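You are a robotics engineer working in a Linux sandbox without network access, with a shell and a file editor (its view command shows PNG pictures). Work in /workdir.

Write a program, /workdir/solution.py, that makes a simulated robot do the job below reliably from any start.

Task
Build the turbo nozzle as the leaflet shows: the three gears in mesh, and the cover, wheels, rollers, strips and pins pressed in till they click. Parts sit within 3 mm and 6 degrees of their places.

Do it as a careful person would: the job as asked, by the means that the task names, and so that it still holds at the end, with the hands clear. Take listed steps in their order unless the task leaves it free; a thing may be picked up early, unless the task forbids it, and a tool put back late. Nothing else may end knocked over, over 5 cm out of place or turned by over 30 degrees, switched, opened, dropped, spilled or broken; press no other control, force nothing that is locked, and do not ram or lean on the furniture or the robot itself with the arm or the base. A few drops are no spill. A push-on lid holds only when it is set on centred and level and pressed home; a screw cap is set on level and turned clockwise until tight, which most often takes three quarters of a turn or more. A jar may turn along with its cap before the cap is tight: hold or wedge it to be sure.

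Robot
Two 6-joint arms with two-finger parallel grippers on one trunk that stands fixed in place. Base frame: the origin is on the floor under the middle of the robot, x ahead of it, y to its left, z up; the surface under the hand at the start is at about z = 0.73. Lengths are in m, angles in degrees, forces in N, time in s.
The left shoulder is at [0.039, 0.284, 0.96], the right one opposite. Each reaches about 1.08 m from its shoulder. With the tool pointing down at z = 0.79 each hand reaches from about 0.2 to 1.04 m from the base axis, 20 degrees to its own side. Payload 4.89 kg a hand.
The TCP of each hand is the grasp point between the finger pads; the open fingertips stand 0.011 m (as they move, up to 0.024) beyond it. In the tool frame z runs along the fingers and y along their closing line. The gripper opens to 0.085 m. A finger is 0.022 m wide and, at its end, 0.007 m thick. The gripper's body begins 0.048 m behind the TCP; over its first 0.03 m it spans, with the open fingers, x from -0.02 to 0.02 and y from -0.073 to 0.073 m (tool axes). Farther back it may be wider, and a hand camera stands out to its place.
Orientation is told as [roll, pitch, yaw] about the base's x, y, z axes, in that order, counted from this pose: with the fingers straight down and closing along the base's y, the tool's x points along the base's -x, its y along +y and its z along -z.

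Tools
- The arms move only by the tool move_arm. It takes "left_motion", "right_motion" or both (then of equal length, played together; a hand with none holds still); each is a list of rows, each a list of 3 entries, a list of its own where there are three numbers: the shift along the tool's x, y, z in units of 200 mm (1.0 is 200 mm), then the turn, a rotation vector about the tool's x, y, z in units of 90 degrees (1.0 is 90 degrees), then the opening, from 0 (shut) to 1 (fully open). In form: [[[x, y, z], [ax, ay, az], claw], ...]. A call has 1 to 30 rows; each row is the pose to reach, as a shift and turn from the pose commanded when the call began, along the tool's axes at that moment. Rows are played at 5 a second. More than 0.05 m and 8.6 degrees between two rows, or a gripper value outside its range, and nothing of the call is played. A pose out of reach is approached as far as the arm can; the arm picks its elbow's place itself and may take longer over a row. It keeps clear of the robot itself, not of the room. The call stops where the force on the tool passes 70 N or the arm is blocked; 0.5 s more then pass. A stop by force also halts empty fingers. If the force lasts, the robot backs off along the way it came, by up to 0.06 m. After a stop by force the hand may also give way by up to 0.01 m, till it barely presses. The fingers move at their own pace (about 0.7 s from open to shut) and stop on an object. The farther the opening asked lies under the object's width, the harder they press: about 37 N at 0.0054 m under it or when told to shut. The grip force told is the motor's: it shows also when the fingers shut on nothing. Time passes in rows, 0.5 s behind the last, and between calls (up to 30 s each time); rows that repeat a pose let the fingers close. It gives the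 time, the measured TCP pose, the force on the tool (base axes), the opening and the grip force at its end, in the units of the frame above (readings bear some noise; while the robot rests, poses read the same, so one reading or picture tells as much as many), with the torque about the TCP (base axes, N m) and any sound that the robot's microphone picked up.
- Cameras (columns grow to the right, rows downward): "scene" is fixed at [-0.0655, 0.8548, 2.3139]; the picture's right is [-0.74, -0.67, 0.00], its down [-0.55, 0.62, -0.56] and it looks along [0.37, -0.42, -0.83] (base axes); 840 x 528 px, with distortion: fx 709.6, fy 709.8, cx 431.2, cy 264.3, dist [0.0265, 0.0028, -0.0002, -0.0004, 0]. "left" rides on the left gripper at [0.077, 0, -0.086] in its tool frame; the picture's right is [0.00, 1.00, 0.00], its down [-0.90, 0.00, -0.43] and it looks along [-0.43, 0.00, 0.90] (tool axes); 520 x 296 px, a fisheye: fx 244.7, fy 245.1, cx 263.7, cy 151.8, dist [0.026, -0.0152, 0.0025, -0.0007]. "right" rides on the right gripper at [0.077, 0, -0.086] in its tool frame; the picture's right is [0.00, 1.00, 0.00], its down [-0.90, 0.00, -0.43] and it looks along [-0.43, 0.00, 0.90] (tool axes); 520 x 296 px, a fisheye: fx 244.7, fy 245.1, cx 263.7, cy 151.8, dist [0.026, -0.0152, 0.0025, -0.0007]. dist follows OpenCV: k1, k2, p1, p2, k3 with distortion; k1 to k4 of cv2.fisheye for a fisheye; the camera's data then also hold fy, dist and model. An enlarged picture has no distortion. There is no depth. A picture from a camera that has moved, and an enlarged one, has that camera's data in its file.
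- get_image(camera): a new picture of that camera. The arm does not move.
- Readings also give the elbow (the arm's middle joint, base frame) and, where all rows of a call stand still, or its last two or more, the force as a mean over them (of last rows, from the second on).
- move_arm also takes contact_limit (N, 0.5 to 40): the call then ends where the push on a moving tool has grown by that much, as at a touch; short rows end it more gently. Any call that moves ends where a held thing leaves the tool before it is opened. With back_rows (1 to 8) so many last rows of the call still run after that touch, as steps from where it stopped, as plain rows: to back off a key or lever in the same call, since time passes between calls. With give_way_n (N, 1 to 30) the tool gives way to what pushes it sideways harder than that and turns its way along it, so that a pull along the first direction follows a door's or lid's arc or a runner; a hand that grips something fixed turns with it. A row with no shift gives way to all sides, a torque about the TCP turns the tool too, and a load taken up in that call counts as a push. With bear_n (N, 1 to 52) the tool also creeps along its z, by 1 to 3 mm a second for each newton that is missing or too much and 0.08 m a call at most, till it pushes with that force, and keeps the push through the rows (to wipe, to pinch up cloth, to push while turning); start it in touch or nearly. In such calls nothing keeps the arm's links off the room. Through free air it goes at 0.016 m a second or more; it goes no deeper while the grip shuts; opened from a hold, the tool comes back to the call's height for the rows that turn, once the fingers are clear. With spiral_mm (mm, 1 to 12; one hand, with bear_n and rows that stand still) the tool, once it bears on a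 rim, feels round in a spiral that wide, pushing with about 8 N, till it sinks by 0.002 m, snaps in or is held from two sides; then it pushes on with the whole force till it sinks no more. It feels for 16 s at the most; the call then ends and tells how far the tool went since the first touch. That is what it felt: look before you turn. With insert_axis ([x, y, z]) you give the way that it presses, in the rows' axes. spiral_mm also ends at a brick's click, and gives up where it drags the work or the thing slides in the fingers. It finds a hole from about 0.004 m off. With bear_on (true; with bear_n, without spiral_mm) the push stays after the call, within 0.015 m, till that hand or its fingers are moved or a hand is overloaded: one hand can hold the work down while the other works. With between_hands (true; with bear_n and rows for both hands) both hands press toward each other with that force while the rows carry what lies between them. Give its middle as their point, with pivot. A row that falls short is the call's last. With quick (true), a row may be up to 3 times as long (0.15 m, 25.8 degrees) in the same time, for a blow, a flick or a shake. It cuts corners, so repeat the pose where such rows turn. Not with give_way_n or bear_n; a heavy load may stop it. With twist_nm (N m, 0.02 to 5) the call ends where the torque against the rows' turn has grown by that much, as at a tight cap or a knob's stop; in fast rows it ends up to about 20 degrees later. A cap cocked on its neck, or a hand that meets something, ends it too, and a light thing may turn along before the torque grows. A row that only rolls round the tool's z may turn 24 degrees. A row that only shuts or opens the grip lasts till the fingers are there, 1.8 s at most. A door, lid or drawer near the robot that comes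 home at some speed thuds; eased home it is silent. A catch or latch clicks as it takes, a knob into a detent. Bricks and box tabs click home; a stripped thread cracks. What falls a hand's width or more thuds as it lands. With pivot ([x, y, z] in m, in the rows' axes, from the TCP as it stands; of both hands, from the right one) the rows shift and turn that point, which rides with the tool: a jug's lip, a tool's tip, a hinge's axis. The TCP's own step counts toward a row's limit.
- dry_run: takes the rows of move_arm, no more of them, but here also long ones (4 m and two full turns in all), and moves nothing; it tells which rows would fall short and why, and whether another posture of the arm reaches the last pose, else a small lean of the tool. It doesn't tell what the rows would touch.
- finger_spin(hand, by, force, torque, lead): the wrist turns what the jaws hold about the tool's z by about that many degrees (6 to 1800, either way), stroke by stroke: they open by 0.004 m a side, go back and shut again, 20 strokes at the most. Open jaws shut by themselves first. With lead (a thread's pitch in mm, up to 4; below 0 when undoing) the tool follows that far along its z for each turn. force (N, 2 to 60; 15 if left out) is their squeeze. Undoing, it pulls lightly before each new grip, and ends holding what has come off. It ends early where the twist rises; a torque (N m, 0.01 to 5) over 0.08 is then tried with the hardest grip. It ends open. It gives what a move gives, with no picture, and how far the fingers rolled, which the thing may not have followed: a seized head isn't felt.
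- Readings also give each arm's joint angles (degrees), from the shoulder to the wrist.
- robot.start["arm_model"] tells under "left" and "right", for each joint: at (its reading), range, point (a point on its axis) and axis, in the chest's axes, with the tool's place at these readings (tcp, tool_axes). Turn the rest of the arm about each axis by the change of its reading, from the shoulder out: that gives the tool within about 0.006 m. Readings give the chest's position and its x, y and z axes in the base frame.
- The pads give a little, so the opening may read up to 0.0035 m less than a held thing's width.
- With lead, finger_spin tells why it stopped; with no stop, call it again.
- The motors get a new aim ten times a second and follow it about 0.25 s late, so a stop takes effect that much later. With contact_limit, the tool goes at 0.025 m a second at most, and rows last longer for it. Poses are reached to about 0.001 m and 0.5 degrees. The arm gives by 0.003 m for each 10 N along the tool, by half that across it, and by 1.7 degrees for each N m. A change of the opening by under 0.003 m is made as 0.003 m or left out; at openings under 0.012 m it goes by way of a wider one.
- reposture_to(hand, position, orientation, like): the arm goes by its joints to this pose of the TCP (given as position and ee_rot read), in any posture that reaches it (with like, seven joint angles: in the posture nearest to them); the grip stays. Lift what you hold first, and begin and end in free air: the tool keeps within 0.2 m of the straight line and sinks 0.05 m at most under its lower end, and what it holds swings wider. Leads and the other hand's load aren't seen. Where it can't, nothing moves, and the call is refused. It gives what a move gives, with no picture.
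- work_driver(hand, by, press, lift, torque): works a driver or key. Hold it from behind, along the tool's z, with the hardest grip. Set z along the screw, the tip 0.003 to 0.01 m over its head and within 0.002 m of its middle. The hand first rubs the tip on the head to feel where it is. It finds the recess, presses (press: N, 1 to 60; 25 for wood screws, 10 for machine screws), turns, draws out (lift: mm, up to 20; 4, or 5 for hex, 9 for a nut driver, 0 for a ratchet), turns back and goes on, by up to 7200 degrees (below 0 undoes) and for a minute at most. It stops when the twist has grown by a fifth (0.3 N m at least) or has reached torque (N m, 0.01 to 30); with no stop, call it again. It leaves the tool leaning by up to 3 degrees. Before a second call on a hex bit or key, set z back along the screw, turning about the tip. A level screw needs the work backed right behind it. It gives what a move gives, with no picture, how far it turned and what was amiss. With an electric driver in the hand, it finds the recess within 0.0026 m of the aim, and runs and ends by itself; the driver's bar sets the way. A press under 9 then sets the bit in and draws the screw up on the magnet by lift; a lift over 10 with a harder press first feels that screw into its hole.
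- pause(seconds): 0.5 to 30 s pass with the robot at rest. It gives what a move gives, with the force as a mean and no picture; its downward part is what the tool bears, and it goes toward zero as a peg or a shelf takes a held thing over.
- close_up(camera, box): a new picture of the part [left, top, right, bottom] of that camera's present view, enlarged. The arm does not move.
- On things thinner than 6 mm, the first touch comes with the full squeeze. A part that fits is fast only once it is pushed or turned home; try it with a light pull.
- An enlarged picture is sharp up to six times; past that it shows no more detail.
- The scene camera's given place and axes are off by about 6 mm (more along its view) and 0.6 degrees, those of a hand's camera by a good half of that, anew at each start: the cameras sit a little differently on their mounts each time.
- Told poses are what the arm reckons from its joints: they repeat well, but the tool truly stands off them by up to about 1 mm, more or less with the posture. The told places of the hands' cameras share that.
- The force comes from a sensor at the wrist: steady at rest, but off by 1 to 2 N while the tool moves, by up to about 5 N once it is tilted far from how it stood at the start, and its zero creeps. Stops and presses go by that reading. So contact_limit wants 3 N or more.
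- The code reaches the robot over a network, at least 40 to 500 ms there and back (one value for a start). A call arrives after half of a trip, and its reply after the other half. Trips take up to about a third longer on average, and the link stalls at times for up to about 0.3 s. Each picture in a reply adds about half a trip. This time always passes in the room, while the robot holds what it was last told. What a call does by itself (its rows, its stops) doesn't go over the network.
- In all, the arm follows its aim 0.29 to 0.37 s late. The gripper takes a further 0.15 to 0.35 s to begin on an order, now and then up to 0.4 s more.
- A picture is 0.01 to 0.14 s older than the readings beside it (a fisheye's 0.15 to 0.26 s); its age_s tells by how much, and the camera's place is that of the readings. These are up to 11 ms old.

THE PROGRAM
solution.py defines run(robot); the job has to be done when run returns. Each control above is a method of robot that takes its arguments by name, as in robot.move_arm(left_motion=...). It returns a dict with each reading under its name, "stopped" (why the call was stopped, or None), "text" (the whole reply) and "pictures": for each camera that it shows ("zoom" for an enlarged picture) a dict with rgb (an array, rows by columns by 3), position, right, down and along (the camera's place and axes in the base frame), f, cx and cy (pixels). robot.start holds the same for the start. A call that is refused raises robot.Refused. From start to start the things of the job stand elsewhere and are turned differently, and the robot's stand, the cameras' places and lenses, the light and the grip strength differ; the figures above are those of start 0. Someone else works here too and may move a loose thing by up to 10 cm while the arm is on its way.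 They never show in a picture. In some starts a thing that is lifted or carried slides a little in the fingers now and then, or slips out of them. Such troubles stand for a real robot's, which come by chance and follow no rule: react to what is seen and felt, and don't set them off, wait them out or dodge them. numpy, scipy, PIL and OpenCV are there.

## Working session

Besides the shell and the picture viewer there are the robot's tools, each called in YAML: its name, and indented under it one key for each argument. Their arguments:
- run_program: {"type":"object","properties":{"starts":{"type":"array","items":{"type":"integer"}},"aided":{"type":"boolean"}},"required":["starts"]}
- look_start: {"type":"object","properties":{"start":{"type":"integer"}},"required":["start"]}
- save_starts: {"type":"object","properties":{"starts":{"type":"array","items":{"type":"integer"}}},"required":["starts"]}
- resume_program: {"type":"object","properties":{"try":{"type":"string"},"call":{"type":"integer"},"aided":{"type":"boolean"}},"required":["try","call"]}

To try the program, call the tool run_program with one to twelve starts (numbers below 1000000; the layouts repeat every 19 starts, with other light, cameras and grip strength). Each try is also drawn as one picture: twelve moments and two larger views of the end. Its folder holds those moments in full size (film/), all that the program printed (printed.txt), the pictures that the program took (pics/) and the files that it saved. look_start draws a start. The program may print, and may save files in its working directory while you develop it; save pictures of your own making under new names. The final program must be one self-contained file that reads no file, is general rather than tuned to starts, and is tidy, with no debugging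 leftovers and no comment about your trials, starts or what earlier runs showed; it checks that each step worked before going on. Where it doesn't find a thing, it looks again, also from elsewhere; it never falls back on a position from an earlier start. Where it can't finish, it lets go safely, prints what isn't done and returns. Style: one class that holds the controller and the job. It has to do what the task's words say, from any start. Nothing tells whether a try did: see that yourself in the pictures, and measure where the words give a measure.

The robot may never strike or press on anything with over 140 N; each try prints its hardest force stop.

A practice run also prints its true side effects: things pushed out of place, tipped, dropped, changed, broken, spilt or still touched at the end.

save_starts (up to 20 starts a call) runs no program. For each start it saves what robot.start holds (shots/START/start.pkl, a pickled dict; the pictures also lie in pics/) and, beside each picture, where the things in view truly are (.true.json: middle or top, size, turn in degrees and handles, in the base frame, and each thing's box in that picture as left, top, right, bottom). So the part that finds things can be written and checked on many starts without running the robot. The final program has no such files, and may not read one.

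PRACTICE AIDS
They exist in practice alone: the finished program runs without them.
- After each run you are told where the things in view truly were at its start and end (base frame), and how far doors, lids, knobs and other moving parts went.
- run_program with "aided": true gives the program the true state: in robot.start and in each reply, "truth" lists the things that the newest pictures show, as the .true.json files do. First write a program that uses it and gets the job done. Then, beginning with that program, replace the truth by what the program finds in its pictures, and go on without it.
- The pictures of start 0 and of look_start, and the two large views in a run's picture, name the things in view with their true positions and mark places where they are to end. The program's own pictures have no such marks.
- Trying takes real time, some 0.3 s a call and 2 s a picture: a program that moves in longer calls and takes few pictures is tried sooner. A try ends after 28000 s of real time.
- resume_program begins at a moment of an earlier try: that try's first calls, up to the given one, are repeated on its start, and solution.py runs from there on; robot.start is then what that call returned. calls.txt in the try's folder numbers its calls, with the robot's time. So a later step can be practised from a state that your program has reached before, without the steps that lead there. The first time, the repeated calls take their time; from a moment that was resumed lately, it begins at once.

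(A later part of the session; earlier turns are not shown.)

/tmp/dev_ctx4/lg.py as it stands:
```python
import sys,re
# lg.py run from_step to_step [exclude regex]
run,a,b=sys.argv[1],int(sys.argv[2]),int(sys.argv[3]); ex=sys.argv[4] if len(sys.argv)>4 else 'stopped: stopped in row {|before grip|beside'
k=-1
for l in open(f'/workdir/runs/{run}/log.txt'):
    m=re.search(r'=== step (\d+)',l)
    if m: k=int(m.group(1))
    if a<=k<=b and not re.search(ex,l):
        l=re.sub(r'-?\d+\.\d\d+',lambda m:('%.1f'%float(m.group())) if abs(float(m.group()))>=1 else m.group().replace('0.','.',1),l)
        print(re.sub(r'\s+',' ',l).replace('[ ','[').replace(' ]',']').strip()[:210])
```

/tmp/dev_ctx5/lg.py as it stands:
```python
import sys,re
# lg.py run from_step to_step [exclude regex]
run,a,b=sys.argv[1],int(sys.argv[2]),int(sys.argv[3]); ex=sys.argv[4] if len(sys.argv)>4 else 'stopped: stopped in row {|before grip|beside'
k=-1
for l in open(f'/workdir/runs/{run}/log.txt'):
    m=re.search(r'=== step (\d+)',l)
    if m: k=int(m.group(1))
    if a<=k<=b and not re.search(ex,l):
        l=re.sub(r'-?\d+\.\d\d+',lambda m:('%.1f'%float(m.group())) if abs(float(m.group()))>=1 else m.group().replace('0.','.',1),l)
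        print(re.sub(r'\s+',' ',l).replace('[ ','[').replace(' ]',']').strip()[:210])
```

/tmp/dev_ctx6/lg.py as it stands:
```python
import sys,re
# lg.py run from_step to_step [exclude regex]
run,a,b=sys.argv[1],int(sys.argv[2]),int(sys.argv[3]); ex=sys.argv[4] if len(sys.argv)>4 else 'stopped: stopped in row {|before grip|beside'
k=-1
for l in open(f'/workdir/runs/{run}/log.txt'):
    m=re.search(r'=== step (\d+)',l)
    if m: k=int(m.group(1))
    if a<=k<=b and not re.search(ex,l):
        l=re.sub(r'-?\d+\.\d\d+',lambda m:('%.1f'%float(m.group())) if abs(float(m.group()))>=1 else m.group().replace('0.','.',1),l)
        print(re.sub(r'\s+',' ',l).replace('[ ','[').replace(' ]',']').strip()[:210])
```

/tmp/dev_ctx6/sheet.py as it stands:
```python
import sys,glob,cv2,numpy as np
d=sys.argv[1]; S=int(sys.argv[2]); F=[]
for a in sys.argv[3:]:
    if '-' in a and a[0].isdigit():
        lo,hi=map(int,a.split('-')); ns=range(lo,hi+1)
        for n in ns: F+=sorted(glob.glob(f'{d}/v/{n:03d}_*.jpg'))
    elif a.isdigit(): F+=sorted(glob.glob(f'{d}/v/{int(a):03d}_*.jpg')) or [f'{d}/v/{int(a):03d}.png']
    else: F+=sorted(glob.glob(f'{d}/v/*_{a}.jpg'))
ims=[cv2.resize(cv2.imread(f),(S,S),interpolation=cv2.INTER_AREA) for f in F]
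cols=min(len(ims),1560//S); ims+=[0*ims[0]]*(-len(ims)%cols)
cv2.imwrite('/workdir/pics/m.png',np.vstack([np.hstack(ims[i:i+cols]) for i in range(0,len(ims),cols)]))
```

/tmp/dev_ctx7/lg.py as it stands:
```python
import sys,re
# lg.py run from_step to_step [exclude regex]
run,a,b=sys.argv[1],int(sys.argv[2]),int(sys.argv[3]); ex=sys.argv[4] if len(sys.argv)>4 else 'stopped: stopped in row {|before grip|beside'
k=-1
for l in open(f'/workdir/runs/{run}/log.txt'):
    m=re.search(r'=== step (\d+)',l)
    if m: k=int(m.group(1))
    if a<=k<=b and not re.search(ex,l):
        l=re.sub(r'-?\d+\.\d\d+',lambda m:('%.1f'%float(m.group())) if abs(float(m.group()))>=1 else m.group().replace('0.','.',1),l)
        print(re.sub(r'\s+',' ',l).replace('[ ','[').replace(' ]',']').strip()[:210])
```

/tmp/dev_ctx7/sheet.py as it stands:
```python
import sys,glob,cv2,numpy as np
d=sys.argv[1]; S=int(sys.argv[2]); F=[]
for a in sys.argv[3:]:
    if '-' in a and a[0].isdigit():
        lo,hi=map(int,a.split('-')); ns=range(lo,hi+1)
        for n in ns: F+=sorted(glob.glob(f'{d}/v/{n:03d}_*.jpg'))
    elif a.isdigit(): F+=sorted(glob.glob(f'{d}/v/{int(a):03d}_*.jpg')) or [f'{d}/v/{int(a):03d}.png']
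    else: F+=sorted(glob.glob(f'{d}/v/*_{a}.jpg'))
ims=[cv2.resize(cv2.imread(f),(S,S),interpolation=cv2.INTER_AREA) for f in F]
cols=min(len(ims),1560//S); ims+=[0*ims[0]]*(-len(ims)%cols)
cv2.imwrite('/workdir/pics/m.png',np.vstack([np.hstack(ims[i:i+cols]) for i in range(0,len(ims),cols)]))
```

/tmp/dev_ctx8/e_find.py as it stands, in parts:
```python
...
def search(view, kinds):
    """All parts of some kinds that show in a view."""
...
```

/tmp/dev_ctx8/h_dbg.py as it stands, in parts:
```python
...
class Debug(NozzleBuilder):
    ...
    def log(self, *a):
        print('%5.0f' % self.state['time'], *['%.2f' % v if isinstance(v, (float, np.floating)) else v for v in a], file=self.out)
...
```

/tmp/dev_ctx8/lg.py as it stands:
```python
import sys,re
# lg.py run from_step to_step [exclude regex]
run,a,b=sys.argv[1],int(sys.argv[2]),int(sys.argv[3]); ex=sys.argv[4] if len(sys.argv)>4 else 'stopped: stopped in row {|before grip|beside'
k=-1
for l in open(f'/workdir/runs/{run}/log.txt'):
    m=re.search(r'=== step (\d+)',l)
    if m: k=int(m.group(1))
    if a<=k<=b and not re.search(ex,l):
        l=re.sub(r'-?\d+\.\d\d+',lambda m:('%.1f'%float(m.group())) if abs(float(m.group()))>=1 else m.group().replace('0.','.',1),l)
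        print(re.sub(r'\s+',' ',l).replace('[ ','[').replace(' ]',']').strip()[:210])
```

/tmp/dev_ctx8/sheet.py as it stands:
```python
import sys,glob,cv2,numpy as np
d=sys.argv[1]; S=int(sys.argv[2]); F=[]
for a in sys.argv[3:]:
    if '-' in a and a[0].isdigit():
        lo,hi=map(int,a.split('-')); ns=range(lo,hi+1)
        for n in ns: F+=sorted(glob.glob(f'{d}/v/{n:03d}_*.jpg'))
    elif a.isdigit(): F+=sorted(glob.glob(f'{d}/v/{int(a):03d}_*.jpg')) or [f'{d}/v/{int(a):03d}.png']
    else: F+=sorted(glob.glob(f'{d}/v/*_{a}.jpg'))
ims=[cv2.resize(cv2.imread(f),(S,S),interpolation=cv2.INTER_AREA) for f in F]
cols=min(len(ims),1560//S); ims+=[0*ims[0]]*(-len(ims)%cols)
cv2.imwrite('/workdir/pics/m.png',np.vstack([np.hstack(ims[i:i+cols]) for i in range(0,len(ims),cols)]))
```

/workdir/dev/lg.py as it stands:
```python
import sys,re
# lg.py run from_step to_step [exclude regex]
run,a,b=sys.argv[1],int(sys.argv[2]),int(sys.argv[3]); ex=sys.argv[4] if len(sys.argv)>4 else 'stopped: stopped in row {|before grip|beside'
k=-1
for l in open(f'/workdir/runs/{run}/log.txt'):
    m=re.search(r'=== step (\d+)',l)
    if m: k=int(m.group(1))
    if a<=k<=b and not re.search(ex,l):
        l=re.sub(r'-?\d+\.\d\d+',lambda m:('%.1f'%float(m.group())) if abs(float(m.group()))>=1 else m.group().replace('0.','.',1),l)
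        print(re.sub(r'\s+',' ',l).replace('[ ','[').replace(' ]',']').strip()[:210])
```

```bash
cd /workdir; python3 dev/lg.py 029_start121 6 7 | cut -c1-200 | head -120
```

```text
416 === step 6 roller call 181 real 902 cpu 91
428 inspect roller -> roller [178.3 -45.6 8.2] [.45 0. 0.9] 1.1 .75 .66 .16 pic 68
428 plan right final c1.0 w18 0/ 0> 0/ 0 open 30 25 to [-39. 80. 34.6] tip [0. 0. 5.5] pic 68
442 gripped 18 17.5 37.0 [-.21 -.11 1.5] [.25 -.16 -.21 .16 -.03 .12]
443 in hand [-.02 .17 .49 0. .03 -0.] .84 130 pic 70
455 DROPPED roller [-25.8 71.8 75.1]
457 LOST roller [-25.7 72.1 93.4] .00
468 scan [-25.7 72.1] [('roller', [-114.0, -58.0, -4.0], .91), ('roller', [-23.0, 69.0, 24.0], 1.0)] pic 71
482 inspect roller -> roller [-22.8 69.2 25.7] [-0. .01 1.] .89 .57 .65 17.6 pic 74
482 plan NONE
482 PUSH None None
520 inspect roller -> roller [-23.1 69.2 26.0] [-.07 0. 1.] .94 .64 .61 17.9 pic 77
520 plan NONE
520 PUSH None None
560 inspect roller -> roller [-114.4 -57.5 -4.3] [-0.2 -0. .98] 1.1 .72 .65 -.22 pic 79
560 plan right final c0.8 w18 -0/ 0> 0/ 0 open 30 25 to [-39. 80. 34.6] tip [0. 0. 5.5] pic 79
571 gripped 18 17.5 36.6 [.08 -.26 .99] [-.07 -.08 -.06 -0.3 -0.1 .06]
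573 in hand [-.03 .28 .23 -0. .16 .05] .85 127 pic 81
580 in hand [-.05 -.27 .04 -0. .12 .03] .80 129 pic 82
580 housing here [-.51 .07 .63 .05 -.01 .01] .61 350
586 touch [.49 -.23 5.2 -.24 .01 -.18] F [0.4 0. -0.2] at w 17.5
588 push 24 [1.5 -.03 4.5 -.14 -.79 .12] F [-1.9 -3.6 19.] at [11. -11.] w 17.5
590 push 32 [1.6 .37 4.3 -.14 -.99 .12] F [-4.5 -5.3 30.8] at [9. -8.] w 17.5
592 push 40 [1.6 .67 4.2 -.14 -1.2 .12] F [-6.6 -6.8 39.] at [9. -7.] w 17.5
594 eased [.99 .17 5.1 .16 -.09 .22] F [-0.7 -0.2 8.9] at [12. -1.] w 17.5
597 lifted [.59 .07 31.0 .06 .01 .22] F [-0.2 0.4 -1.] at w 17.5
597 in hand [.11 .18 .17 0. -.05 -0.1] .78 131 pic 83
597 housing here [-.08 0.8 .67 .05 -.03 -.08] .55 338
603 touch [-.23 .34 5.0 .11 .03 -.28] F [-0.7 -0. 2.2] at [38. 9.] w 17.5
605 push 24 [1.4 .34 4.6 .11 -.77 -.19] F [-3. -3.6 20.1] at [17. -4.] w 17.5
607 push 32 [1.5 .54 4.5 .11 -.87 -.29] F [-5.2 -5.7 31.7] at [12. -3.] w 17.5
610 push 40 [1.4 .74 4.2 .11 -1.2 -.29] F [-6. -5.1 39.7] at [13. -4.] w 17.5
612 eased [-.03 .74 4.9 -.09 .03 .22] F [-1. -1. 9.9] at [1. 6.] w 17.5
614 lifted [.17 .54 31.0 .01 .03 .22] F [-0.1 -0. 0.1] at w 17.5
615 LAY ASIDE [-140. -60. -4.0]
624 in hand [0.1 -.12 -0.2 0. -.13 .11] .89 131 pic 84
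628 touch [-.04 -.08 -.22 -.01 -.14 .07] [0.7 0.8 0.2]
636 inspect roller -> roller [-140.2 -60.0 -4.3] [-.01 0. -1.] .99 .68 .62 -.27 pic 86
636 plan right final c1.5 w18 -15/ 0>-15/ 0 open 30 25 to [-39. 80. 34.6] tip [0. 2.1 3.9] pic 86
648 gripped 18 17.5 36.6 [-.15 -.06 1.2] [-.21 .12 -.13 .09 -.17 -.21]
649 in hand [-.23 -.02 .65 -0. -.13 .25] .85 127 pic 88
656 in hand [-.08 .32 -.19 0. .07 .07] .78 127 pic 89
656 housing here [.27 1.4 .72 .05 -.01 -.14] .57 428
662 touch [-.58 .44 6.2 -.05 -.18 .06] F [0.5 0.5 0.7] at w 17.5
665 leaned [.42 .14 5.9 .05 -.09 .09] F [-0.5 -0.3 7.3] at [2. -5.] w 17.5
667 push 24 [1.8 .34 5.2 .05 -.76 .01] F [-0.4 -1.3 20.3] at [12. -15.] w 17.5
669 push 32 [1.9 .44 4.9 .15 -.96 -.05] F [-3. -1.5 30.3] at [10. -13.] w 17.5
671 push 40 [1.8 .54 4.7 .25 -1.1 -0.] F [-5. -3.2 38.5] at [10. -12.] w 17.5
673 eased [.32 .74 6.2 -.04 0.2 .07] F [-0.7 0.9 9.8] at [-2. -23.] w 17.5
676 lifted [.02 .14 30.8 -.04 0.3 -.01] F [0.2 0.5 -0.8] at w 17.5
676 in hand [.01 -.15 .05 -0. .03 .03] .79 129 pic 90
676 housing here [.52 1.7 .69 .05 -.04 -.13] .57 434
682 touch [-.18 -.04 6.5 -.08 -.06 .09] F [-0.4 -0.1 1.5] at w 17.5
684 leaned [.52 .06 6.0 -.08 -.35 .11] F [-1.6 -1. 8.5] at [15. -14.] w 17.5
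686 push 24 [1.5 .36 5.5 .01 -1.0 .02] F [-0.3 -2.5 22.1] at [9. -12.] w 17.5
688 push 32 [1.5 .46 5.3 .01 -1.2 .07] F [-1.7 -4.7 31.] at [8. -12.] w 17.5
690 push 40 [1.5 .56 5.0 .01 -1.3 .04] F [-4.8 -5.7 39.2] at [8. -12.] w 17.5
693 eased [.42 .36 6.4 -.08 -.06 -.01] F [-0.5 -0.6 10.2] at [-3. -11.] w 17.5
695 lifted [.32 .06 31.1 -.08 .04 .01] F [-0.2 0.5 -0.2] at w 17.5
696 LAY ASIDE [-150. -60. -4.0]
705 in hand [-.08 -0.1 .14 0. -.01 -.18] .85 129 pic 91
708 touch [-.09 .35 .18 -0.1 -.07 -.19] [-0.1 -0.7 -0.5]
716 inspect roller -> roller [-150.0 -59.3 -5.2] [-.14 -0. -.99] .98 .66 .64 -1.1 pic 93
716 plan right final c1.7 w18 15/ 0> 15/ 0 open 30 25 to [-39. 80. 34.6] tip [0. 4.0 -3.3] pic 93
729 gripped 18 17.5 37.1 [.24 1.2 1.0] [-.06 -.15 .43 -0.1 -.05 -.26]
731 in hand [.02 .17 0.5 -0. .04 .04] .85 134 pic 95
738 in hand [0.1 -.08 .05 -0. -.01 .08] .80 134 pic 96
738 housing here [.88 2.2 .76 .04 -.01 -.32] .54 198
745 touch [-.06 .41 2.9 .08 -.09 -.09] F [-0.2 -0.4 0.9] at w 17.5
747 push 24 [-.06 .51 2.0 -.03 -.57 .04] F [-2.9 -3.2 19.3] at [12. 0.] w 17.5
749 push 32 [-.06 .61 1.7 -.13 -.77 .09] F [-5.4 -6. 30.7] at [11. 2.] w 17.5
751 push 40 [-.06 .41 1.3 -.23 -.96 .05] F [-7.6 -8.6 39.1] at [11. 1.] w 17.5
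753 eased [.24 .21 2.9 .08 0.2 -.06] F [-1. -1.7 9.] at [-8. 20.] w 17.5
756 lifted [.24 -.19 31.5 -.02 0.2 -.06] F [0.1 0. -0.9] at w 17.5
756 in hand [-.01 -.05 .05 0. -.03 -.03] .82 134 pic 97
756 housing here [1.0 2.2 .16 -.01 -.01 -.38] .55 204
760 touch [-.02 -0.3 11.3 .06 .01 -.04] F [0.9 -0.5 1.3] at w 17.5
763 short [0.3 0.3 -8.2 -0. -.19 .05]
763 leaned [.28 0. 3.1 .06 -.19 .02] F [0.1 -1.6 2.8] at [-4. 56.] w 17.5
765 push 24 [.18 -0.1 2.7 -.15 -.57 .12] F [-4.5 -6.5 21.5] at [10. 9.] w 17.5
767 push 32 [.08 -0.1 2.4 -.25 -.86 0.1] F [-6.8 -9.1 31.7] at [11. 6.] w 17.5
769 push 40 [-.02 0.1 2.1 -.35 -1.1 .15] F [-8.4 -11.3 39.2] at [11. 4.] w 17.5
771 eased [.28 -0.1 3.5 .06 -.09 -.01] F [-1.4 -3.7 10.] at [-1. 21.] w 17.5
774 lifted [.08 -0.3 31.3 .06 .01 -.04] F [0. -1. -0.4] at w 17.5
775 LAY ASIDE [-150. -60. -4.0]
783 in hand [-.12 -0. -.19 0. -.01 -0.2] .85 134 pic 98
787 touch [.32 .44 -.15 0. .04 -.06] [0.5 1.3 1.2]
795 inspect roller -> roller [-149.0 -59.5 -4.8] [.01 -0. 1.] .98 .65 .65 -.79 pic 100
795 plan right final c3.7 w18 7/ 0> 17/15 open 30 25 to [-39. 80. 34.6] tip [0. -.57 -4.3] pic 100
808 gripped 18 17.5 37.0 [-.21 1.7 1.2] [-.56 -.02 -.58 -0.1 -.08 .17]
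810 in hand [.01 .03 .11 -0. .15 -0.] .85 134 pic 102
817 in hand [-.17 .05 .55 -0. -.23 -.07] .74 134 pic 103
817 housing here [.66 2.5 .56 .05 -.05 -.23] .58 393
824 touch [.36 .02 1.6 -.09 .05 -.25] F [-0.2 -0.1 1.3] at w 17.5
826 heard: snap
826 push 24 [.16 .12 0.9 -.21 -.44 -.39] F [-3.9 -5. 19.3] at [2. -2.] w 17.5
828 eased [.16 -.18 1.1 -.09 -.05 -.34] F [-1.3 -2.4 4.4] at [21. 21.] w 17.5
831 housing here [.96 2.5 .35 .03 -.03 -.27] .56 386
831 seated [-0.2 -.35 2.0 0.2 -0. -.06] .75 175 off 2.1 clicked pic 104
831 === step 7 roller call 342 real 1894 cpu 184
841 scan [200 130] [] pic 105
851 scan [200 -130] [] pic 106
865 scan [200 400] [] pic 107
871 scan [200 -400] [] pic 108
885 scan [-70 400] [] pic 109
891 scan [-70 -400] [] pic 110
901 scan [-70 130] [('roller', [-19.0, 69.0, 24.0], .92)] pic 111
910 inspect roller -> roller [-20.7 71.2 25.1] [0.3 -.01 .95] .75 .50 .50 17.1 pic 114
910 plan NONE
910 PUSH None None
948 inspect roller -> roller [-20.7 71.4 25.2] [-.15 .01 .99] .78 .49 .57 17.2 pic 117
948 plan NONE
948 PUSH None None
981 scan [200 130] [] pic 118
991 scan [200 -130] [] pic 119
1004 scan [200 400] [] pic 120
1011 scan [200 -400] [] pic 121
1022 scan [-70 400] [] pic 122
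1028 scan [-70 -400] [] pic 123
1038 scan [-70 130] [('roller', [-22.0, 69.0, 24.0], .92)] pic 124
```

```bash
cd /workdir; python3 dev/lg.py 029_start115 8 10 'housing here|eased' | cut -c1-200 | head -110; python3 dev/sheet.py runs/029_start121 420 72 74 75 112 114 116 >/dev/null; cp pics/m.png pics/m1.png; python3 dev/sheet.py runs/029_start106 500 100 >/dev/null
```

```text
488 === step 8 bristle strip call 200 real 973 cpu 72
497 inspect bristle strip -> bristle strip [-61.7 -242.2 5.5] [-1. -.01 0.] 1.3 .83 .90 .71 pic 72
497 plan right VIA c8.0 w70 -45/ 0> 45/ 0 open 82 77 to [-170. -280. -3.] tip [-2.0 0. 1.8] pic 72
508 before grip [.44 -.53 .16 -1.4 0.1 -.01] .68 216
515 gripped 70.0 70.0 30.1 [-1.8 .65 -1.3] [.58 .12 .24 .08 -.13 -.14]
517 in hand [-0.3 .08 1.0 1.5 0.8 -.18] .67 165 pic 74
528 in hand [-.39 -.12 .14 0.2 .13 -.02] .77 164 pic 75
532 stopped: stopped in row {'contact_limit': 3} [-.24 .14 5.5 -.07 .09 -0.1]
532 touch [-.24 .14 1.5 -.07 .09 -0.1] [-0.1 0.1 0.2]
542 inspect bristle strip -> bristle strip [-170.2 -280.1 -2.7] [0. .01 1.] 1.0 .65 .72 .06 pic 77
542 plan right final c2.7 w12 0/ 0> 0/ 0 open 24 16 to [36. 92. 21.] tip [0. 0. 4.] pic 77
552 before grip [.04 -0.4 .43 -.85 .03 -.05] .89 206
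558 gripped 12.0 12.0 29.6 [-.74 .01 .32] [.21 -0.1 .15 .19 .09 .02]
560 in hand [.01 .21 .03 .41 -.19 -.06] .82 228 pic 79
573 DROPPED bristle strip [19.6 63.5 83.0]
575 LOST bristle strip [19.7 63.6 104.7] .00
587 scan [19.7 63.6] [] pic 80
604 inspect bristle strip -> bristle strip [9.7 -419.2 1.4] [-.96 -.18 -0.2] 1.1 .68 .92 .52 pic 82
604 plan right VIA c25.2 w70 -11/11> 8/ 0 open 82 77 to [-150. -213. -7.1] tip [1.2 0. -0.1] pic 82
616 before grip [-.16 -.04 -1.1 -.79 .26 .02] .68 224
623 gripped 70.0 70.0 29.0 [-.64 .15 2.0] [-.17 -.55 0.6 -.09 -0.2 0.]
625 in hand [-.15 .03 .28 -.13 -1.1 .12] .61 181 pic 84
634 in hand [.57 .42 -.99 .17 3.5 .24] .71 200 pic 85
638 stopped: stopped in row {'contact_limit': 3} [.42 .09 4.3 -.05 -.05 .29]
638 touch [.42 .09 .26 -.05 -.05 .29] [-0.7 0.5 0.3]
649 inspect bristle strip -> bristle strip [-149.8 -213.1 -6.6] [-1. .02 .01] 1.1 .71 .84 -.38 pic 87
649 plan right VIA c8.1 w70 52/ 1>-38/ 0 open 82 77 to [-150. -120. -3.] tip [4.3 0. .42] pic 87
660 before grip [.05 -.32 -.45 -2.2 .56 -.09] .72 224
667 gripped 70.0 70.0 29.7 [1.5 .94 .31] [.31 -.07 -.35 .01 .11 -.08]
669 slip? [-.52 -.03 .39 .17 3.8 .19] .72 vs .68
669 in hand [-.51 0. .29 -.08 2.8 .09] .68 179 pic 89
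680 in hand [.33 .03 -.65 -.12 1.3 -.07] .76 180 pic 90
684 stopped: stopped in row {'contact_limit': 3} [.18 -.12 4.4 .01 -.26 .33]
684 touch [.18 -.12 .39 .01 -.26 .33] [-0.4 1.4 0.9]
694 inspect bristle strip -> bristle strip [-150.8 -120.5 -3.2] [.01 0. 1.] 1.0 .63 .75 -.36 pic 92
694 plan right final c2.6 w12 -0/ 0> 0/ 0 open 24 16 to [36. 92. 21.] tip [0. 0. 4.] pic 92
704 before grip [-.48 .28 .35 .12 .75 -.08] .85 214
709 gripped 12.0 12.0 29.7 [-.65 -.18 -.01] [-.13 .74 .38 -.07 .15 -.24]
711 in hand [.28 .26 .05 -.21 -.05 .17] .84 193 pic 94
718 in hand [.06 .08 .09 .33 -.05 -.06] .79 222 pic 95
725 stopped: stopped in row {'contact_limit': 5} [.58 -.12 9.0 -.16 -.02 .18]
725 touch [.58 -.12 7.0 -.16 -.02 .18] F [0.8 0.5 1.] at w 12.0
728 leaned [.68 -.02 6.8 -.26 .08 .17] F [-0.5 -1. 8.3] at [-32. -6.] w 12.0
733 wiggled [.48 .08 6.8 -.16 -.02 .18] F [0.1 -0.9 5.8] at [-19. 12.] w 12.0
738 lifted [-.12 -.42 31.2 -.16 -.02 .18] F [0.6 -0.4 -0.7] at w 12.0
738 in hand [-.05 .09 -0. .13 .13 -.09] .78 224 pic 96
745 stopped: stopped in row {'contact_limit': 5} [.42 -0.1 8.8 -.07 .01 -.31]
745 touch [.42 -0.1 6.8 -.07 .01 -.31] F [0.6 0.4 1.] at w 12.0
748 leaned [.42 0.2 6.6 -.27 .02 -.21] F [-0.9 -3.1 8.6] at [-12. 0.] w 12.0
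753 wiggled [-.08 0.3 6.6 -.07 .01 -.21] F [0.3 -0.8 6.6] at [-8. -4.] w 12.0
758 lifted [.22 -0. 31.8 -.07 .01 -.31] F [-0.5 -0.4 -0.2] at w 12.0
758 in hand [-.02 .09 .02 .09 -.07 .09] .79 233 pic 97
765 stopped: stopped in row {'contact_limit': 5} [.33 .77 8.9 -0. 0.1 .28]
765 touch [.33 .77 6.9 -0. 0.1 .28] F [0.8 -0. 2.] at [9. 5.] w 12.0
767 leaned [-.07 .67 6.7 -0. 0. .28] F [1.2 0.6 8.6] at [-15. -7.] w 12.0
773 wiggled [.13 .87 6.7 -0. 0.1 .38] F [0.8 -0.3 7.] at [-21. -11.] w 12.0
778 lifted [-.27 .57 31.0 -0. 0. .28] F [0.6 0.9 0.2] at w 12.0
778 in hand [-0. .12 -0. .09 .03 -.03] .80 233 pic 98
785 stopped: stopped in row {'contact_limit': 5} [.03 .01 8.9 -.04 .18 -.26]
785 touch [.03 .01 7.0 -.04 .18 -.26] F [-0.4 -0.3 0.9] at w 12.0
787 leaned [.23 .11 6.8 -.04 .08 .14] F [-1.5 -1.7 9.] at [-9. 6.] w 12.0
793 wiggled [-.37 .21 6.8 .06 .08 .14] F [-0.6 -1.1 6.7] at [-7. 8.] w 12.0
798 lifted [-.17 .51 31.4 .06 -.02 .14] F [-0.3 -0.8 -0.3] at w 12.0
798 in hand [0.1 -.09 -.06 .22 -.03 -.08] .78 231 pic 99
805 stopped: stopped in row {'contact_limit': 5} [.84 -.45 8.8 -0.3 -.17 -.03]
805 touch [.84 -.45 6.8 -0.3 -.17 -.03] F [1.5 0.5 1.9] at [-17. -33.] w 12.0
808 leaned [.54 -.35 6.6 -0.4 -.27 .07] F [2.1 -1.3 8.9] at [-17. -9.] w 12.0
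813 wiggled [.34 -.15 6.8 -0.1 -.37 -.03] F [1.8 0.9 6.6] at [-16. -12.] w 12.0
818 lifted [-.16 -.65 31.5 -0.2 -.27 -.03] F [-0.6 0.1 0.2] at w 12.0
818 in hand [0.1 -.04 .08 -.32 -.14 .04] .79 232 pic 100
826 stopped: stopped in row {'contact_limit': 5} [.23 .07 8.5 .13 0.1 .02]
826 touch [.23 .07 6.5 .13 0.1 .02] F [2. 0.7 1.3] at w 12.0
843 felt [2.6 -1.2 6.9 -.17 0.1 1.6] F [1.5 0.6 8.1] at [-36. -17.] w 12.0
848 lifted [2.5 -1.5 31.3 -.17 .09 2.0] F [0.8 0.4 0.2] at w 12.0
848 in hand [.06 -.01 -.09 .16 .06 .03] .74 230 pic 101
856 stopped: stopped in row {'contact_limit': 5} [.42 -.05 8.4 .18 .17 .02]
856 touch [.42 -.05 6.4 .18 .17 .02] F [1.3 0.5 1.] at w 12.0
872 felt [8.7 -2.2 5.7 .18 -.02 3.7] F [0.7 0.4 7.8] at [-2. -27.] w 12.0
877 lifted [8.1 -3.4 31.4 .17 .28 3.6] F [-0.3 -0.3 -0.3] at w 12.0
878 LAY ASIDE [-150.1 -119.9 -2.6]
886 in hand [-.04 -.08 -.03 .08 -.22 -.06] .85 221 pic 102
890 stopped: stopped in row {'contact_limit': 3} [.58 -.29 3.8 .35 -.27 -0.]
890 touch [.58 -.29 -.19 .35 -.27 -0.] [-0.6 0. 0.5]
901 inspect bristle strip -> bristle strip [-148.7 -120.5 -3.2] [0. .01 1.] .97 .62 .71 -.69 pic 104
901 plan right final c3.1 w12 14/ 0> 15/ 0 open 24 16 to [36. 92. 21.] tip [0. -1.3 5.2] pic 104
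911 before grip [-0.7 -.08 .11 -.03 .51 -.19] .81 202
917 gripped 12.0 12.0 29.5 [-1.4 -.23 -.37] [.26 -.44 -.08 .05 -.05 .17]
919 in hand [-.16 0.5 .86 .22 .63 -.04] .86 178 pic 106
926 in hand [-.16 .02 .14 0.2 .13 -.01] .81 177 pic 107
933 stopped: stopped in row {'contact_limit': 5} [.11 -.22 6.9 -.12 -.37 -0.]
933 touch [.11 -.22 4.9 -.12 -.37 -0.] F [-0.1 -0.6 -1.1] at w 12.0
935 leaned [.71 .08 1.7 -.22 .11 -.02] F [-0.6 -1. 6.6] at [-20. -1.] w 12.0
938 heard: snap
938 push 24 [.51 -.12 .47 -.22 -.08 .03] F [-2.8 -3.8 20.7] at [-9. 6.] w 12.0
943 seated [-.18 .15 -.34 .76 .83 .06] .72 237 off .98 clicked pic 108
943 === step 9 bristle strip call 356 real 2164 cpu 112
954 scan [200 130] [] pic 109
965 scan [200 -130] [] pic 110
977 scan [200 400] [] pic 111
985 scan [200 -400] [] pic 112
996 scan [-70 400] [] pic 113
1001 scan [-70 -400] [] pic 114
1010 scan [-70 130] [('bristle strip', [19.0, 48.0, 25.0], .72)] pic 115
1022 inspect bristle strip -> bristle strip [18.3 53.9 30.4] [-.41 -.03 .91] .78 .54 .47 18.8 pic 118
1022 plan left VIA c14.1 w6 -25/24> -8/ 0 open 18 13 to [10. 230. 9.] tip [0. -3.4 19.6] pic 118
1057 before grip [-.21 -0.4 .35 -.74 -.19 -.26] .63 223
1063 gripped 6.4 6.4 29.0 [-.04 .46 .27] [-.24 -.14 .32 .31 .01 .16]
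1065 slip? [-.66 -.06 1.2 -.19 2.1 -.21] .70 vs .66
1065 in hand [-.06 .09 .19 -.18 .19 .12] .66 141 pic 120
1072 in hand [.04 -.15 -.19 -.26 -.03 .07] .82 142 pic 121
```

View /workdir/pics/m1.png

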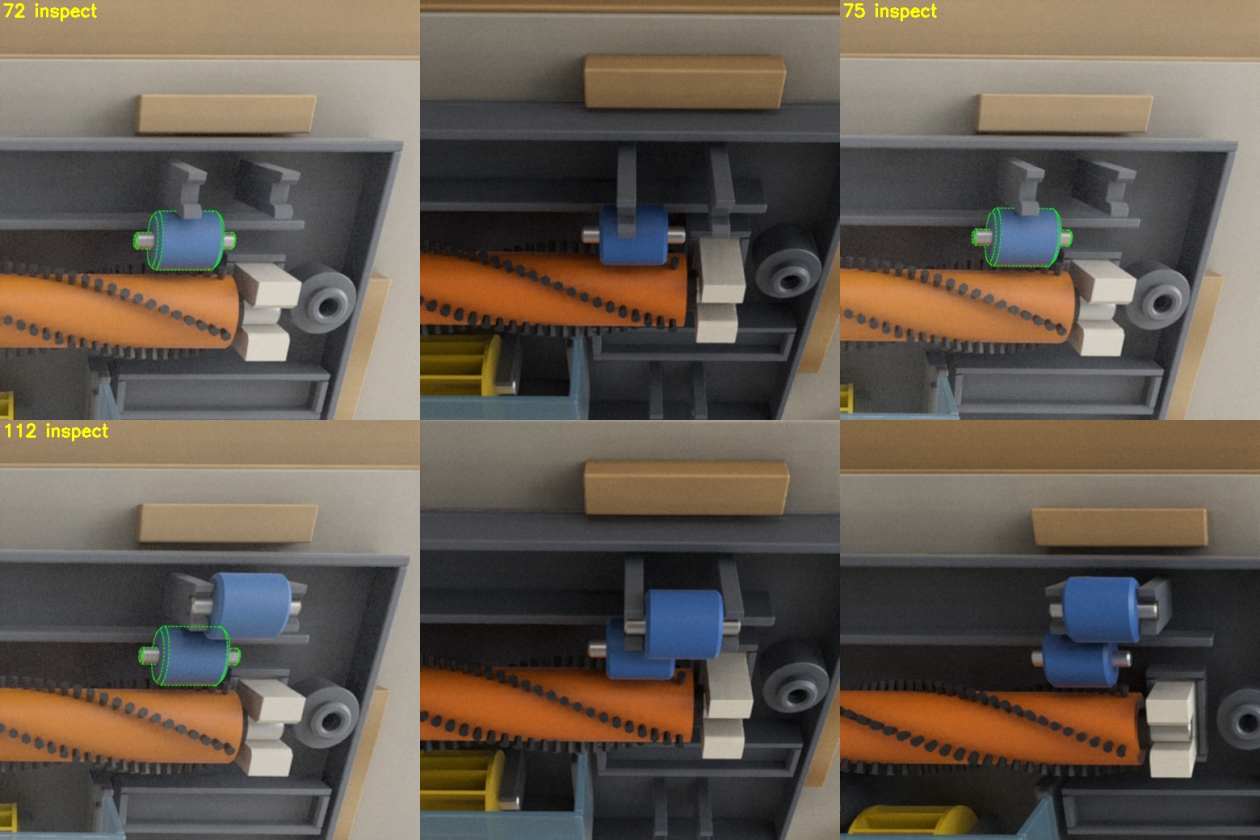

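```bash
cd /workdir; python3 dev/lg.py 029_start115 9 10 'housing here|eased|scan' | cut -c1-200 | sed -n 2,32p; for r in runs/02[0-9]_*; do grep -A3 -H "LOST" $r/log.txt | grep -v "^--" | awk -v r=$r 'BEGIN{p=0} /LOST/{print; next} /inspect/{ if(!p) print "      ", $0}' | sed 's#runs/##; s#/log.txt##' | cut -c1-130 | grep LOST ; done | grep -v "029_start1\(06\|13\|15\|17\|21\)" | wc -l; python3 - <<'E'
import glob,re
for r in sorted(glob.glob('/workdir/runs/0[12][0-9]_*')):
    try: L=open(r+'/log.txt').read().split('\n')
    except: continue
    for i,l in enumerate(L):
        if 'LOST' in l and not any('DROPPED' in x for x in L[max(0,i-3):i]):
            prev=[x for x in L[max(0,i-14):i] if 'plan' in x]
            nxt=[x for x in L[i:i+25] if 'inspect' in x]
            m=re.search(r'LOST (.*?) \[(.*?)\]',l)
            left=any('left the tool' in x for x in L[max(0,i-4):i])
            if m: print(r[-14:].split('/')[-1],m.group(1)[:8],[round(float(v)) for v in m.group(2).split()],'D' if left else '', 'F' if prev and 'final' in prev[-1] else 'v', re.search(r'\[.*?\]',nxt[0]).group(0) if nxt else None)
E
```

```text
1022 inspect bristle strip -> bristle strip [18.3 53.9 30.4] [-.41 -.03 .91] .78 .54 .47 18.8 pic 118
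1022 plan left VIA c14.1 w6 -25/24> -8/ 0 open 18 13 to [10. 230. 9.] tip [0. -3.4 19.6] pic 118
1057 before grip [-.21 -0.4 .35 -.74 -.19 -.26] .63 223
1063 gripped 6.4 6.4 29.0 [-.04 .46 .27] [-.24 -.14 .32 .31 .01 .16]
1065 slip? [-.66 -.06 1.2 -.19 2.1 -.21] .70 vs .66
1065 in hand [-.06 .09 .19 -.18 .19 .12] .66 141 pic 120
1072 in hand [.04 -.15 -.19 -.26 -.03 .07] .82 142 pic 121
1077 stopped: stopped in row {'contact_limit': 3} [-0.1 -.31 4.6 .02 -.15 0.1]
1077 touch [-0.1 -.31 .62 .02 -.15 0.1] [-0.2 1. 0.7]
1087 inspect bristle strip -> bristle strip [10.3 230.4 8.3] [.01 .01 1.] 1.1 .64 .92 -.95 pic 123
1087 plan left final c2.7 w12 1/ 1> 0/ 0 open 24 16 to [36. -92. 21.] tip [0. 0. 4.] pic 123
1097 before grip [-.24 -0.6 0.6 -1.0 .74 -.05] .87 177
1103 gripped 12.0 12.0 29.2 [.05 .84 .72] [-.29 -.19 -.06 .19 .11 .02]
1104 in hand [-.18 .22 .24 .42 -.06 .01] .81 195 pic 125
1114 DROPPED bristle strip [35.9 -85.5 83.3]
1116 LOST bristle strip [35.7 -85.8 104.5] .00
1143 inspect bristle strip -> bristle strip [46.3 -88.3 22.8] [-.98 -.09 .19] .96 .57 .78 13.0 pic 129
1143 plan NONE
1143 PUSH None None
1172 inspect bristle strip -> bristle strip [46.8 -88.3 22.3] [-.98 -0.1 .18] .95 .58 .73 12.4 pic 132
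1172 plan NONE
1172 PUSH None None
1371 inspect bristle strip -> bristle strip [-365.7 -22.5 2.6] [-.52 .07 .85] -.07 .28 .07 1.5 pic 150
1513 inspect bristle strip -> bristle strip [46.7 -88.1 22.1] [-.98 -.07 .19] .88 .56 .64 13.1 pic 166
1513 plan NONE
1513 PUSH None None
1631 inspect bristle strip -> wheel [187.9 -136.4 22.0] [.15 -.13 .98] .34 .20 .40 3.8 pic 177
1718 inspect bristle strip -> bristle strip [-366.2 92.3 -2.4] [-.96 .05 -.28] -.10 .31 .03 -1.0 pic 186
1740 inspect bristle strip -> bristle strip [-363.6 -25.2 11.0] [-.95 -.14 -.29] -.04 .37 .03 9.5 pic 189
1870 inspect bristle strip -> bristle strip [46.6 -88.3 22.5] [-.98 -.07 .19] .92 .59 .66 13.4 pic 204
1870 plan NONE
54
015_start22 lock pin [122, -278, 98] D F [  -3.86 -208.93    8.97]
016_start39 sole [-22, 6, 96]  F None
016_start40 sole [-21, 7, 97]  F None
016_start41 sole [-22, 8, 97]  F None
016_start42 cover [4, 244, 112] D v [ 13.41 219.61  14.8 ]
020_start38 wheel [-44, -278, 100] D v [191.23 -34.91  10.98]
020_start38 wheel [-140, -291, 102] D v [-120.35 -219.68   -1.36]
020_start49 bearing  [11, 312, 103] D F [238.88 255.66  -0.88]
020_start49 bristle  [-165, -240, 52]  v [ -82.85 -238.99    1.54]
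021_start57 cover [41, 23, 114]  F [57.21 23.02 37.87]
021_start57 roller [-35, 67, 94]  F [   8.63 -257.18    7.74]
021_start58 roller [-33, 51, 93]  F [-176.24   34.66   -3.82]
021_start58 roller [-16, -98, 93]  F [ -38.64 -121.02   15.64]
021_start58 bristle  [26, 68, 103]  F [  10.2  -419.92   -0.41]
021_start58 bristle  [-150, -212, 85] D v [-132.94 -169.31   -8.14]
021_start58 bristle  [-136, -231, 107] D F [-137.76 -252.05   -4.23]
021_start58 bristle  [-78, -135, 108] D F None
021_start59 bristle  [26, 70, 104]  F [-107.88 -402.05   -5.77]
021_start60 wheel [77, 72, 119]  F [  53.77 -314.93   10.73]
021_start62 idler ge [9, -16, 110]  F [  6.83 -16.66  15.86]
021_start62 turbine [56, 17, 119]  F [29.51  4.92 22.75]
021_start62 brush ro [10, 20, 103]  F [ 9.15 15.92 27.96]
021_start62 cover [31, 32, 113]  F [29.3  33.07 58.24]
021_start62 roller [-33, 54, 92]  F [-84.92 114.56  -4.65]
021_start63 bearing  [9, 135, 114]  F [ 21.74 217.82   4.48]
021_start63 bearing  [-5, -57, 113]  F [ -3.23 -55.95  19.93]
021_start63 idler ge [35, -13, 107]  F [  15.19 -253.82    9.89]
021_start63 turbine [55, 32, 119]  F [35.   91.8  35.53]
021_start63 brush ro [16, 28, 103]  F [ 9.71 26.29 27.24]
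021_start63 cover [52, 21, 115]  F [47.67 22.36 39.98]
021_start63 roller [-29, 40, 94]  F [ 124.22 -382.11    8.05]
021_start64 lock pin [-14, 100, 108]  F [ 111.18 -367.65    8.08]
021_start64 lock pin [-22, -108, 104]  F None
021_start68 wheel [56, 73, 118]  F [  98.13 -200.35   20.04]
021_start70 bristle  [27, -97, 105]  F [-40.23  37.12  35.13]
021_start72 turbine [60, 32, 119]  F [10.83 -4.98 22.94]
021_start72 brush ro [8, 16, 103]  F [ 0.39 13.46 34.47]
021_start72 cover [41, 38, 115]  F [42.15 48.08 46.93]
021_start72 roller [-31, 42, 94]  F [  33.68 -392.67    7.51]
021_start73 bristle  [17, 62, 104]  F [-26.07  31.68  32.3 ]
027_start129 cover [-54, 295, 66] D F [-59.07 295.31  14.56]
027_start129 sole [86, -136, 114] D F [ 139.64 -200.73   12.63]
027_start176 cover [-29, 112, 117] D F [-57.41 154.74  24.9 ]
027_start176 bristle  [-59, -197, 102] D F [ -39.5  -176.53    9.52]
027_start61 cover [8, 267, 116] D F [ 19.78 259.8   14.35]
027_start61 bristle  [-148, -206, 105] D F [-173.93 -236.97   -2.65]
028_start156 bristle  [36, -92, 82]  F [-39.09  39.48  32.68]
028_start177 wheel [-106, -365, 95] D v [187.59 -61.64  11.37]
029_start106 bristle  [-25, 230, 57]  v [ -78.28 -240.43    1.98]
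029_start110 bristle  [-173, -325, 98] D v [19.64 72.03 21.21]
029_start110 wheel [-80, -323, 101] D v [ -37.79 -355.35    9.92]
029_start119 bristle  [-139, -381, 102] D v [-155.96 -351.35   -2.42]
029_start119 bristle  [-113, -293, 104] D F [-132.11 -321.13   -2.77]
029_start156 bristle  [-159, -91, 24]  v [-164.86  -76.5    -6.12]
029_start156 lock pin [-72, -54, 102] D F [ -95.55 -123.3    -3.36]
```

```bash
cd /workdir; cat dev/lib2.py; cat dev/t45.py | head -40; cat dev/ed.py; python3 dev/sheet.py runs/029_start115 420 80 115 116 127 128 129 >/dev/null
```

```text
import pickle, sys, time, json, glob, os
for f in ('a_geo','b_models','b_parts','c_vis','d_kin','e_find','f_plan','g_ctl','devtools'): exec(compile(open(f'/workdir/dev/{f}.py').read(),f,'exec'))
np.set_printoptions(linewidth=200,suppress=True,precision=2); cv2.setNumThreads(1)
def state(run,k):
    b=NozzleBuilder.__new__(NozzleBuilder); b.__dict__.update(pickle.load(open(f'/workdir/runs/{run}/state{k:02d}.pkl','rb')))
    for t in b.loose+b.built: t.kind=KINDS[t.kind.name]
    b.log=lambda *a: print(*a); b.log_fit=lambda *a: None
    return b
def view(run,n):
    d=pickle.load(open(f'/workdir/runs/{run}/v/{n:03d}.pkl','rb')); rgb=cv2.imread(f'/workdir/runs/{run}/v/{n:03d}.png')[:,:,::-1].copy()
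    o=round(d['held'][2] if d['held'] else d['opening'])
    v=make_view(rgb,d['f'],d['centre'],d['camera'],[(screen(pad_solids(o)+linkage_solids(o)[:4]),d['tool'],0.5)])
    v.tool,v.opening,v.d,v.name=d['tool'],d['opening'],d,str(n); return v
def grid(ims,cols):
    ims=list(ims)+[0*ims[0]]*(-len(ims)%cols); return np.vstack([np.hstack(ims[i:i+cols]) for i in range(0,len(ims),cols)])
exec(open('/workdir/dev/lib2.py').read())
C=[('021_start58',8,106,'bristle strip',(17.4,56.2,36,22)),('021_start59',8,84,'bristle strip',(33.9,84,47.4,40)),('021_start60',10,117,'wheel',(67.4,62.6,22.3,132)),('021_start68',10,129,'wheel',(69.6,61.1,22.2,28)),('021_start70',9,108,'bristle strip',(19.5,-84.9,34,19)),('021_start73',8,115,'bristle strip',(17.8,60.2,36.9,21))]
ims=[]
for run,k,n,name,tr in C:
    b=state(run,k); v=view(run,n); kind=KINDS[name]; arm=Record(grey=v.d['grey']); b.missed=[]
    b.built=[Record(kind=KINDS[a],T=T) for a,T in v.d['built']]
    F=search(b.painted(arm,v,kind,True),[kind]); g=min(F,key=lambda t:np.linalg.norm(t.T[:2,3]-tr[:2]))
    vs=[b.painted(arm,view(run,m),kind,True) for m in (n-1,n+1)]
    t=b.recognise(g,vs); mid=carry(t.T,kind.middle)
    print(run,name,'%.2f'%g.score,'->','%.2f %.2f %.2f'%(t.score,t.share,t.paint),mid,'truth',tr,'up',t.T[2,:3])
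    b.loose=[t]; place=kind.places[sum(x.kind is kind for x in b.built)]
    p=b.plan_straight(t,place) or b.plan_aside(t,place)
    print('     plan',p and (p.final,round(p.cost,1),p.width,carry(p.grip,Z*fingertip(p.width)),p.take.tool[:3,2]))
    for w in vs:
        im=(255*(w.rgb[:,:,::-1]/255.)**0.6).astype(np.uint8); im=cv2.resize(im,None,fx=3,fy=3)
        for q in project(w,carry(t.T,visible_lines(kind.model,t.T,w)[0])): cv2.circle(im,tuple(np.rint(q*3+1).astype(int)),1,(0,255,0),-1)
        c=np.clip(np.rint(project(w,mid)*3).astype(int),195,1560-195); ims.append(im[c[1]-195:c[1]+195,c[0]-195:c[0]+195])
cv2.imwrite('pics/m.png',grid(ims,4))
for run,k,ns,name,spot in [('028_start177',11,(141,142),'wheel',(18.5,-84.7,34)),('028_start177',11,(149,150),'wheel',(49,102,31)),('028_start156',9,(98,99),'bristle strip',(-36,54,31)),('028_start156',9,(106,107),'bristle strip',(-24,-99,18)),('028_start147',9,(95,96),'bristle strip',(-38,101,31))]:
    b=state(run,k); kind=KINDS[name]; vs=[view(run,m) for m in ns]; arm=Record(grey=vs[0].d['grey'])
    vs=[b.painted(arm,w,kind,True) for w in vs]; t=b.recognise(Record(kind=kind,T=shift(spot)),vs); print(run,ns,'%.2f %.2f %.2f'%(t.score,t.share,t.paint),t.T[:3,3])
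def subf(f,a,b):
    f='/workdir/dev/'+f+'.py'; s=open(f).read(); assert a in s,(f,a); open(f,'w').write(s.replace(a,b,1))
def cutf(f,a,b,new):
    f='/workdir/dev/'+f+'.py'; s=open(f).read(); i=s.index(a); j=s.index(b,i); open(f,'w').write(s[:i]+new+s[j:])
```

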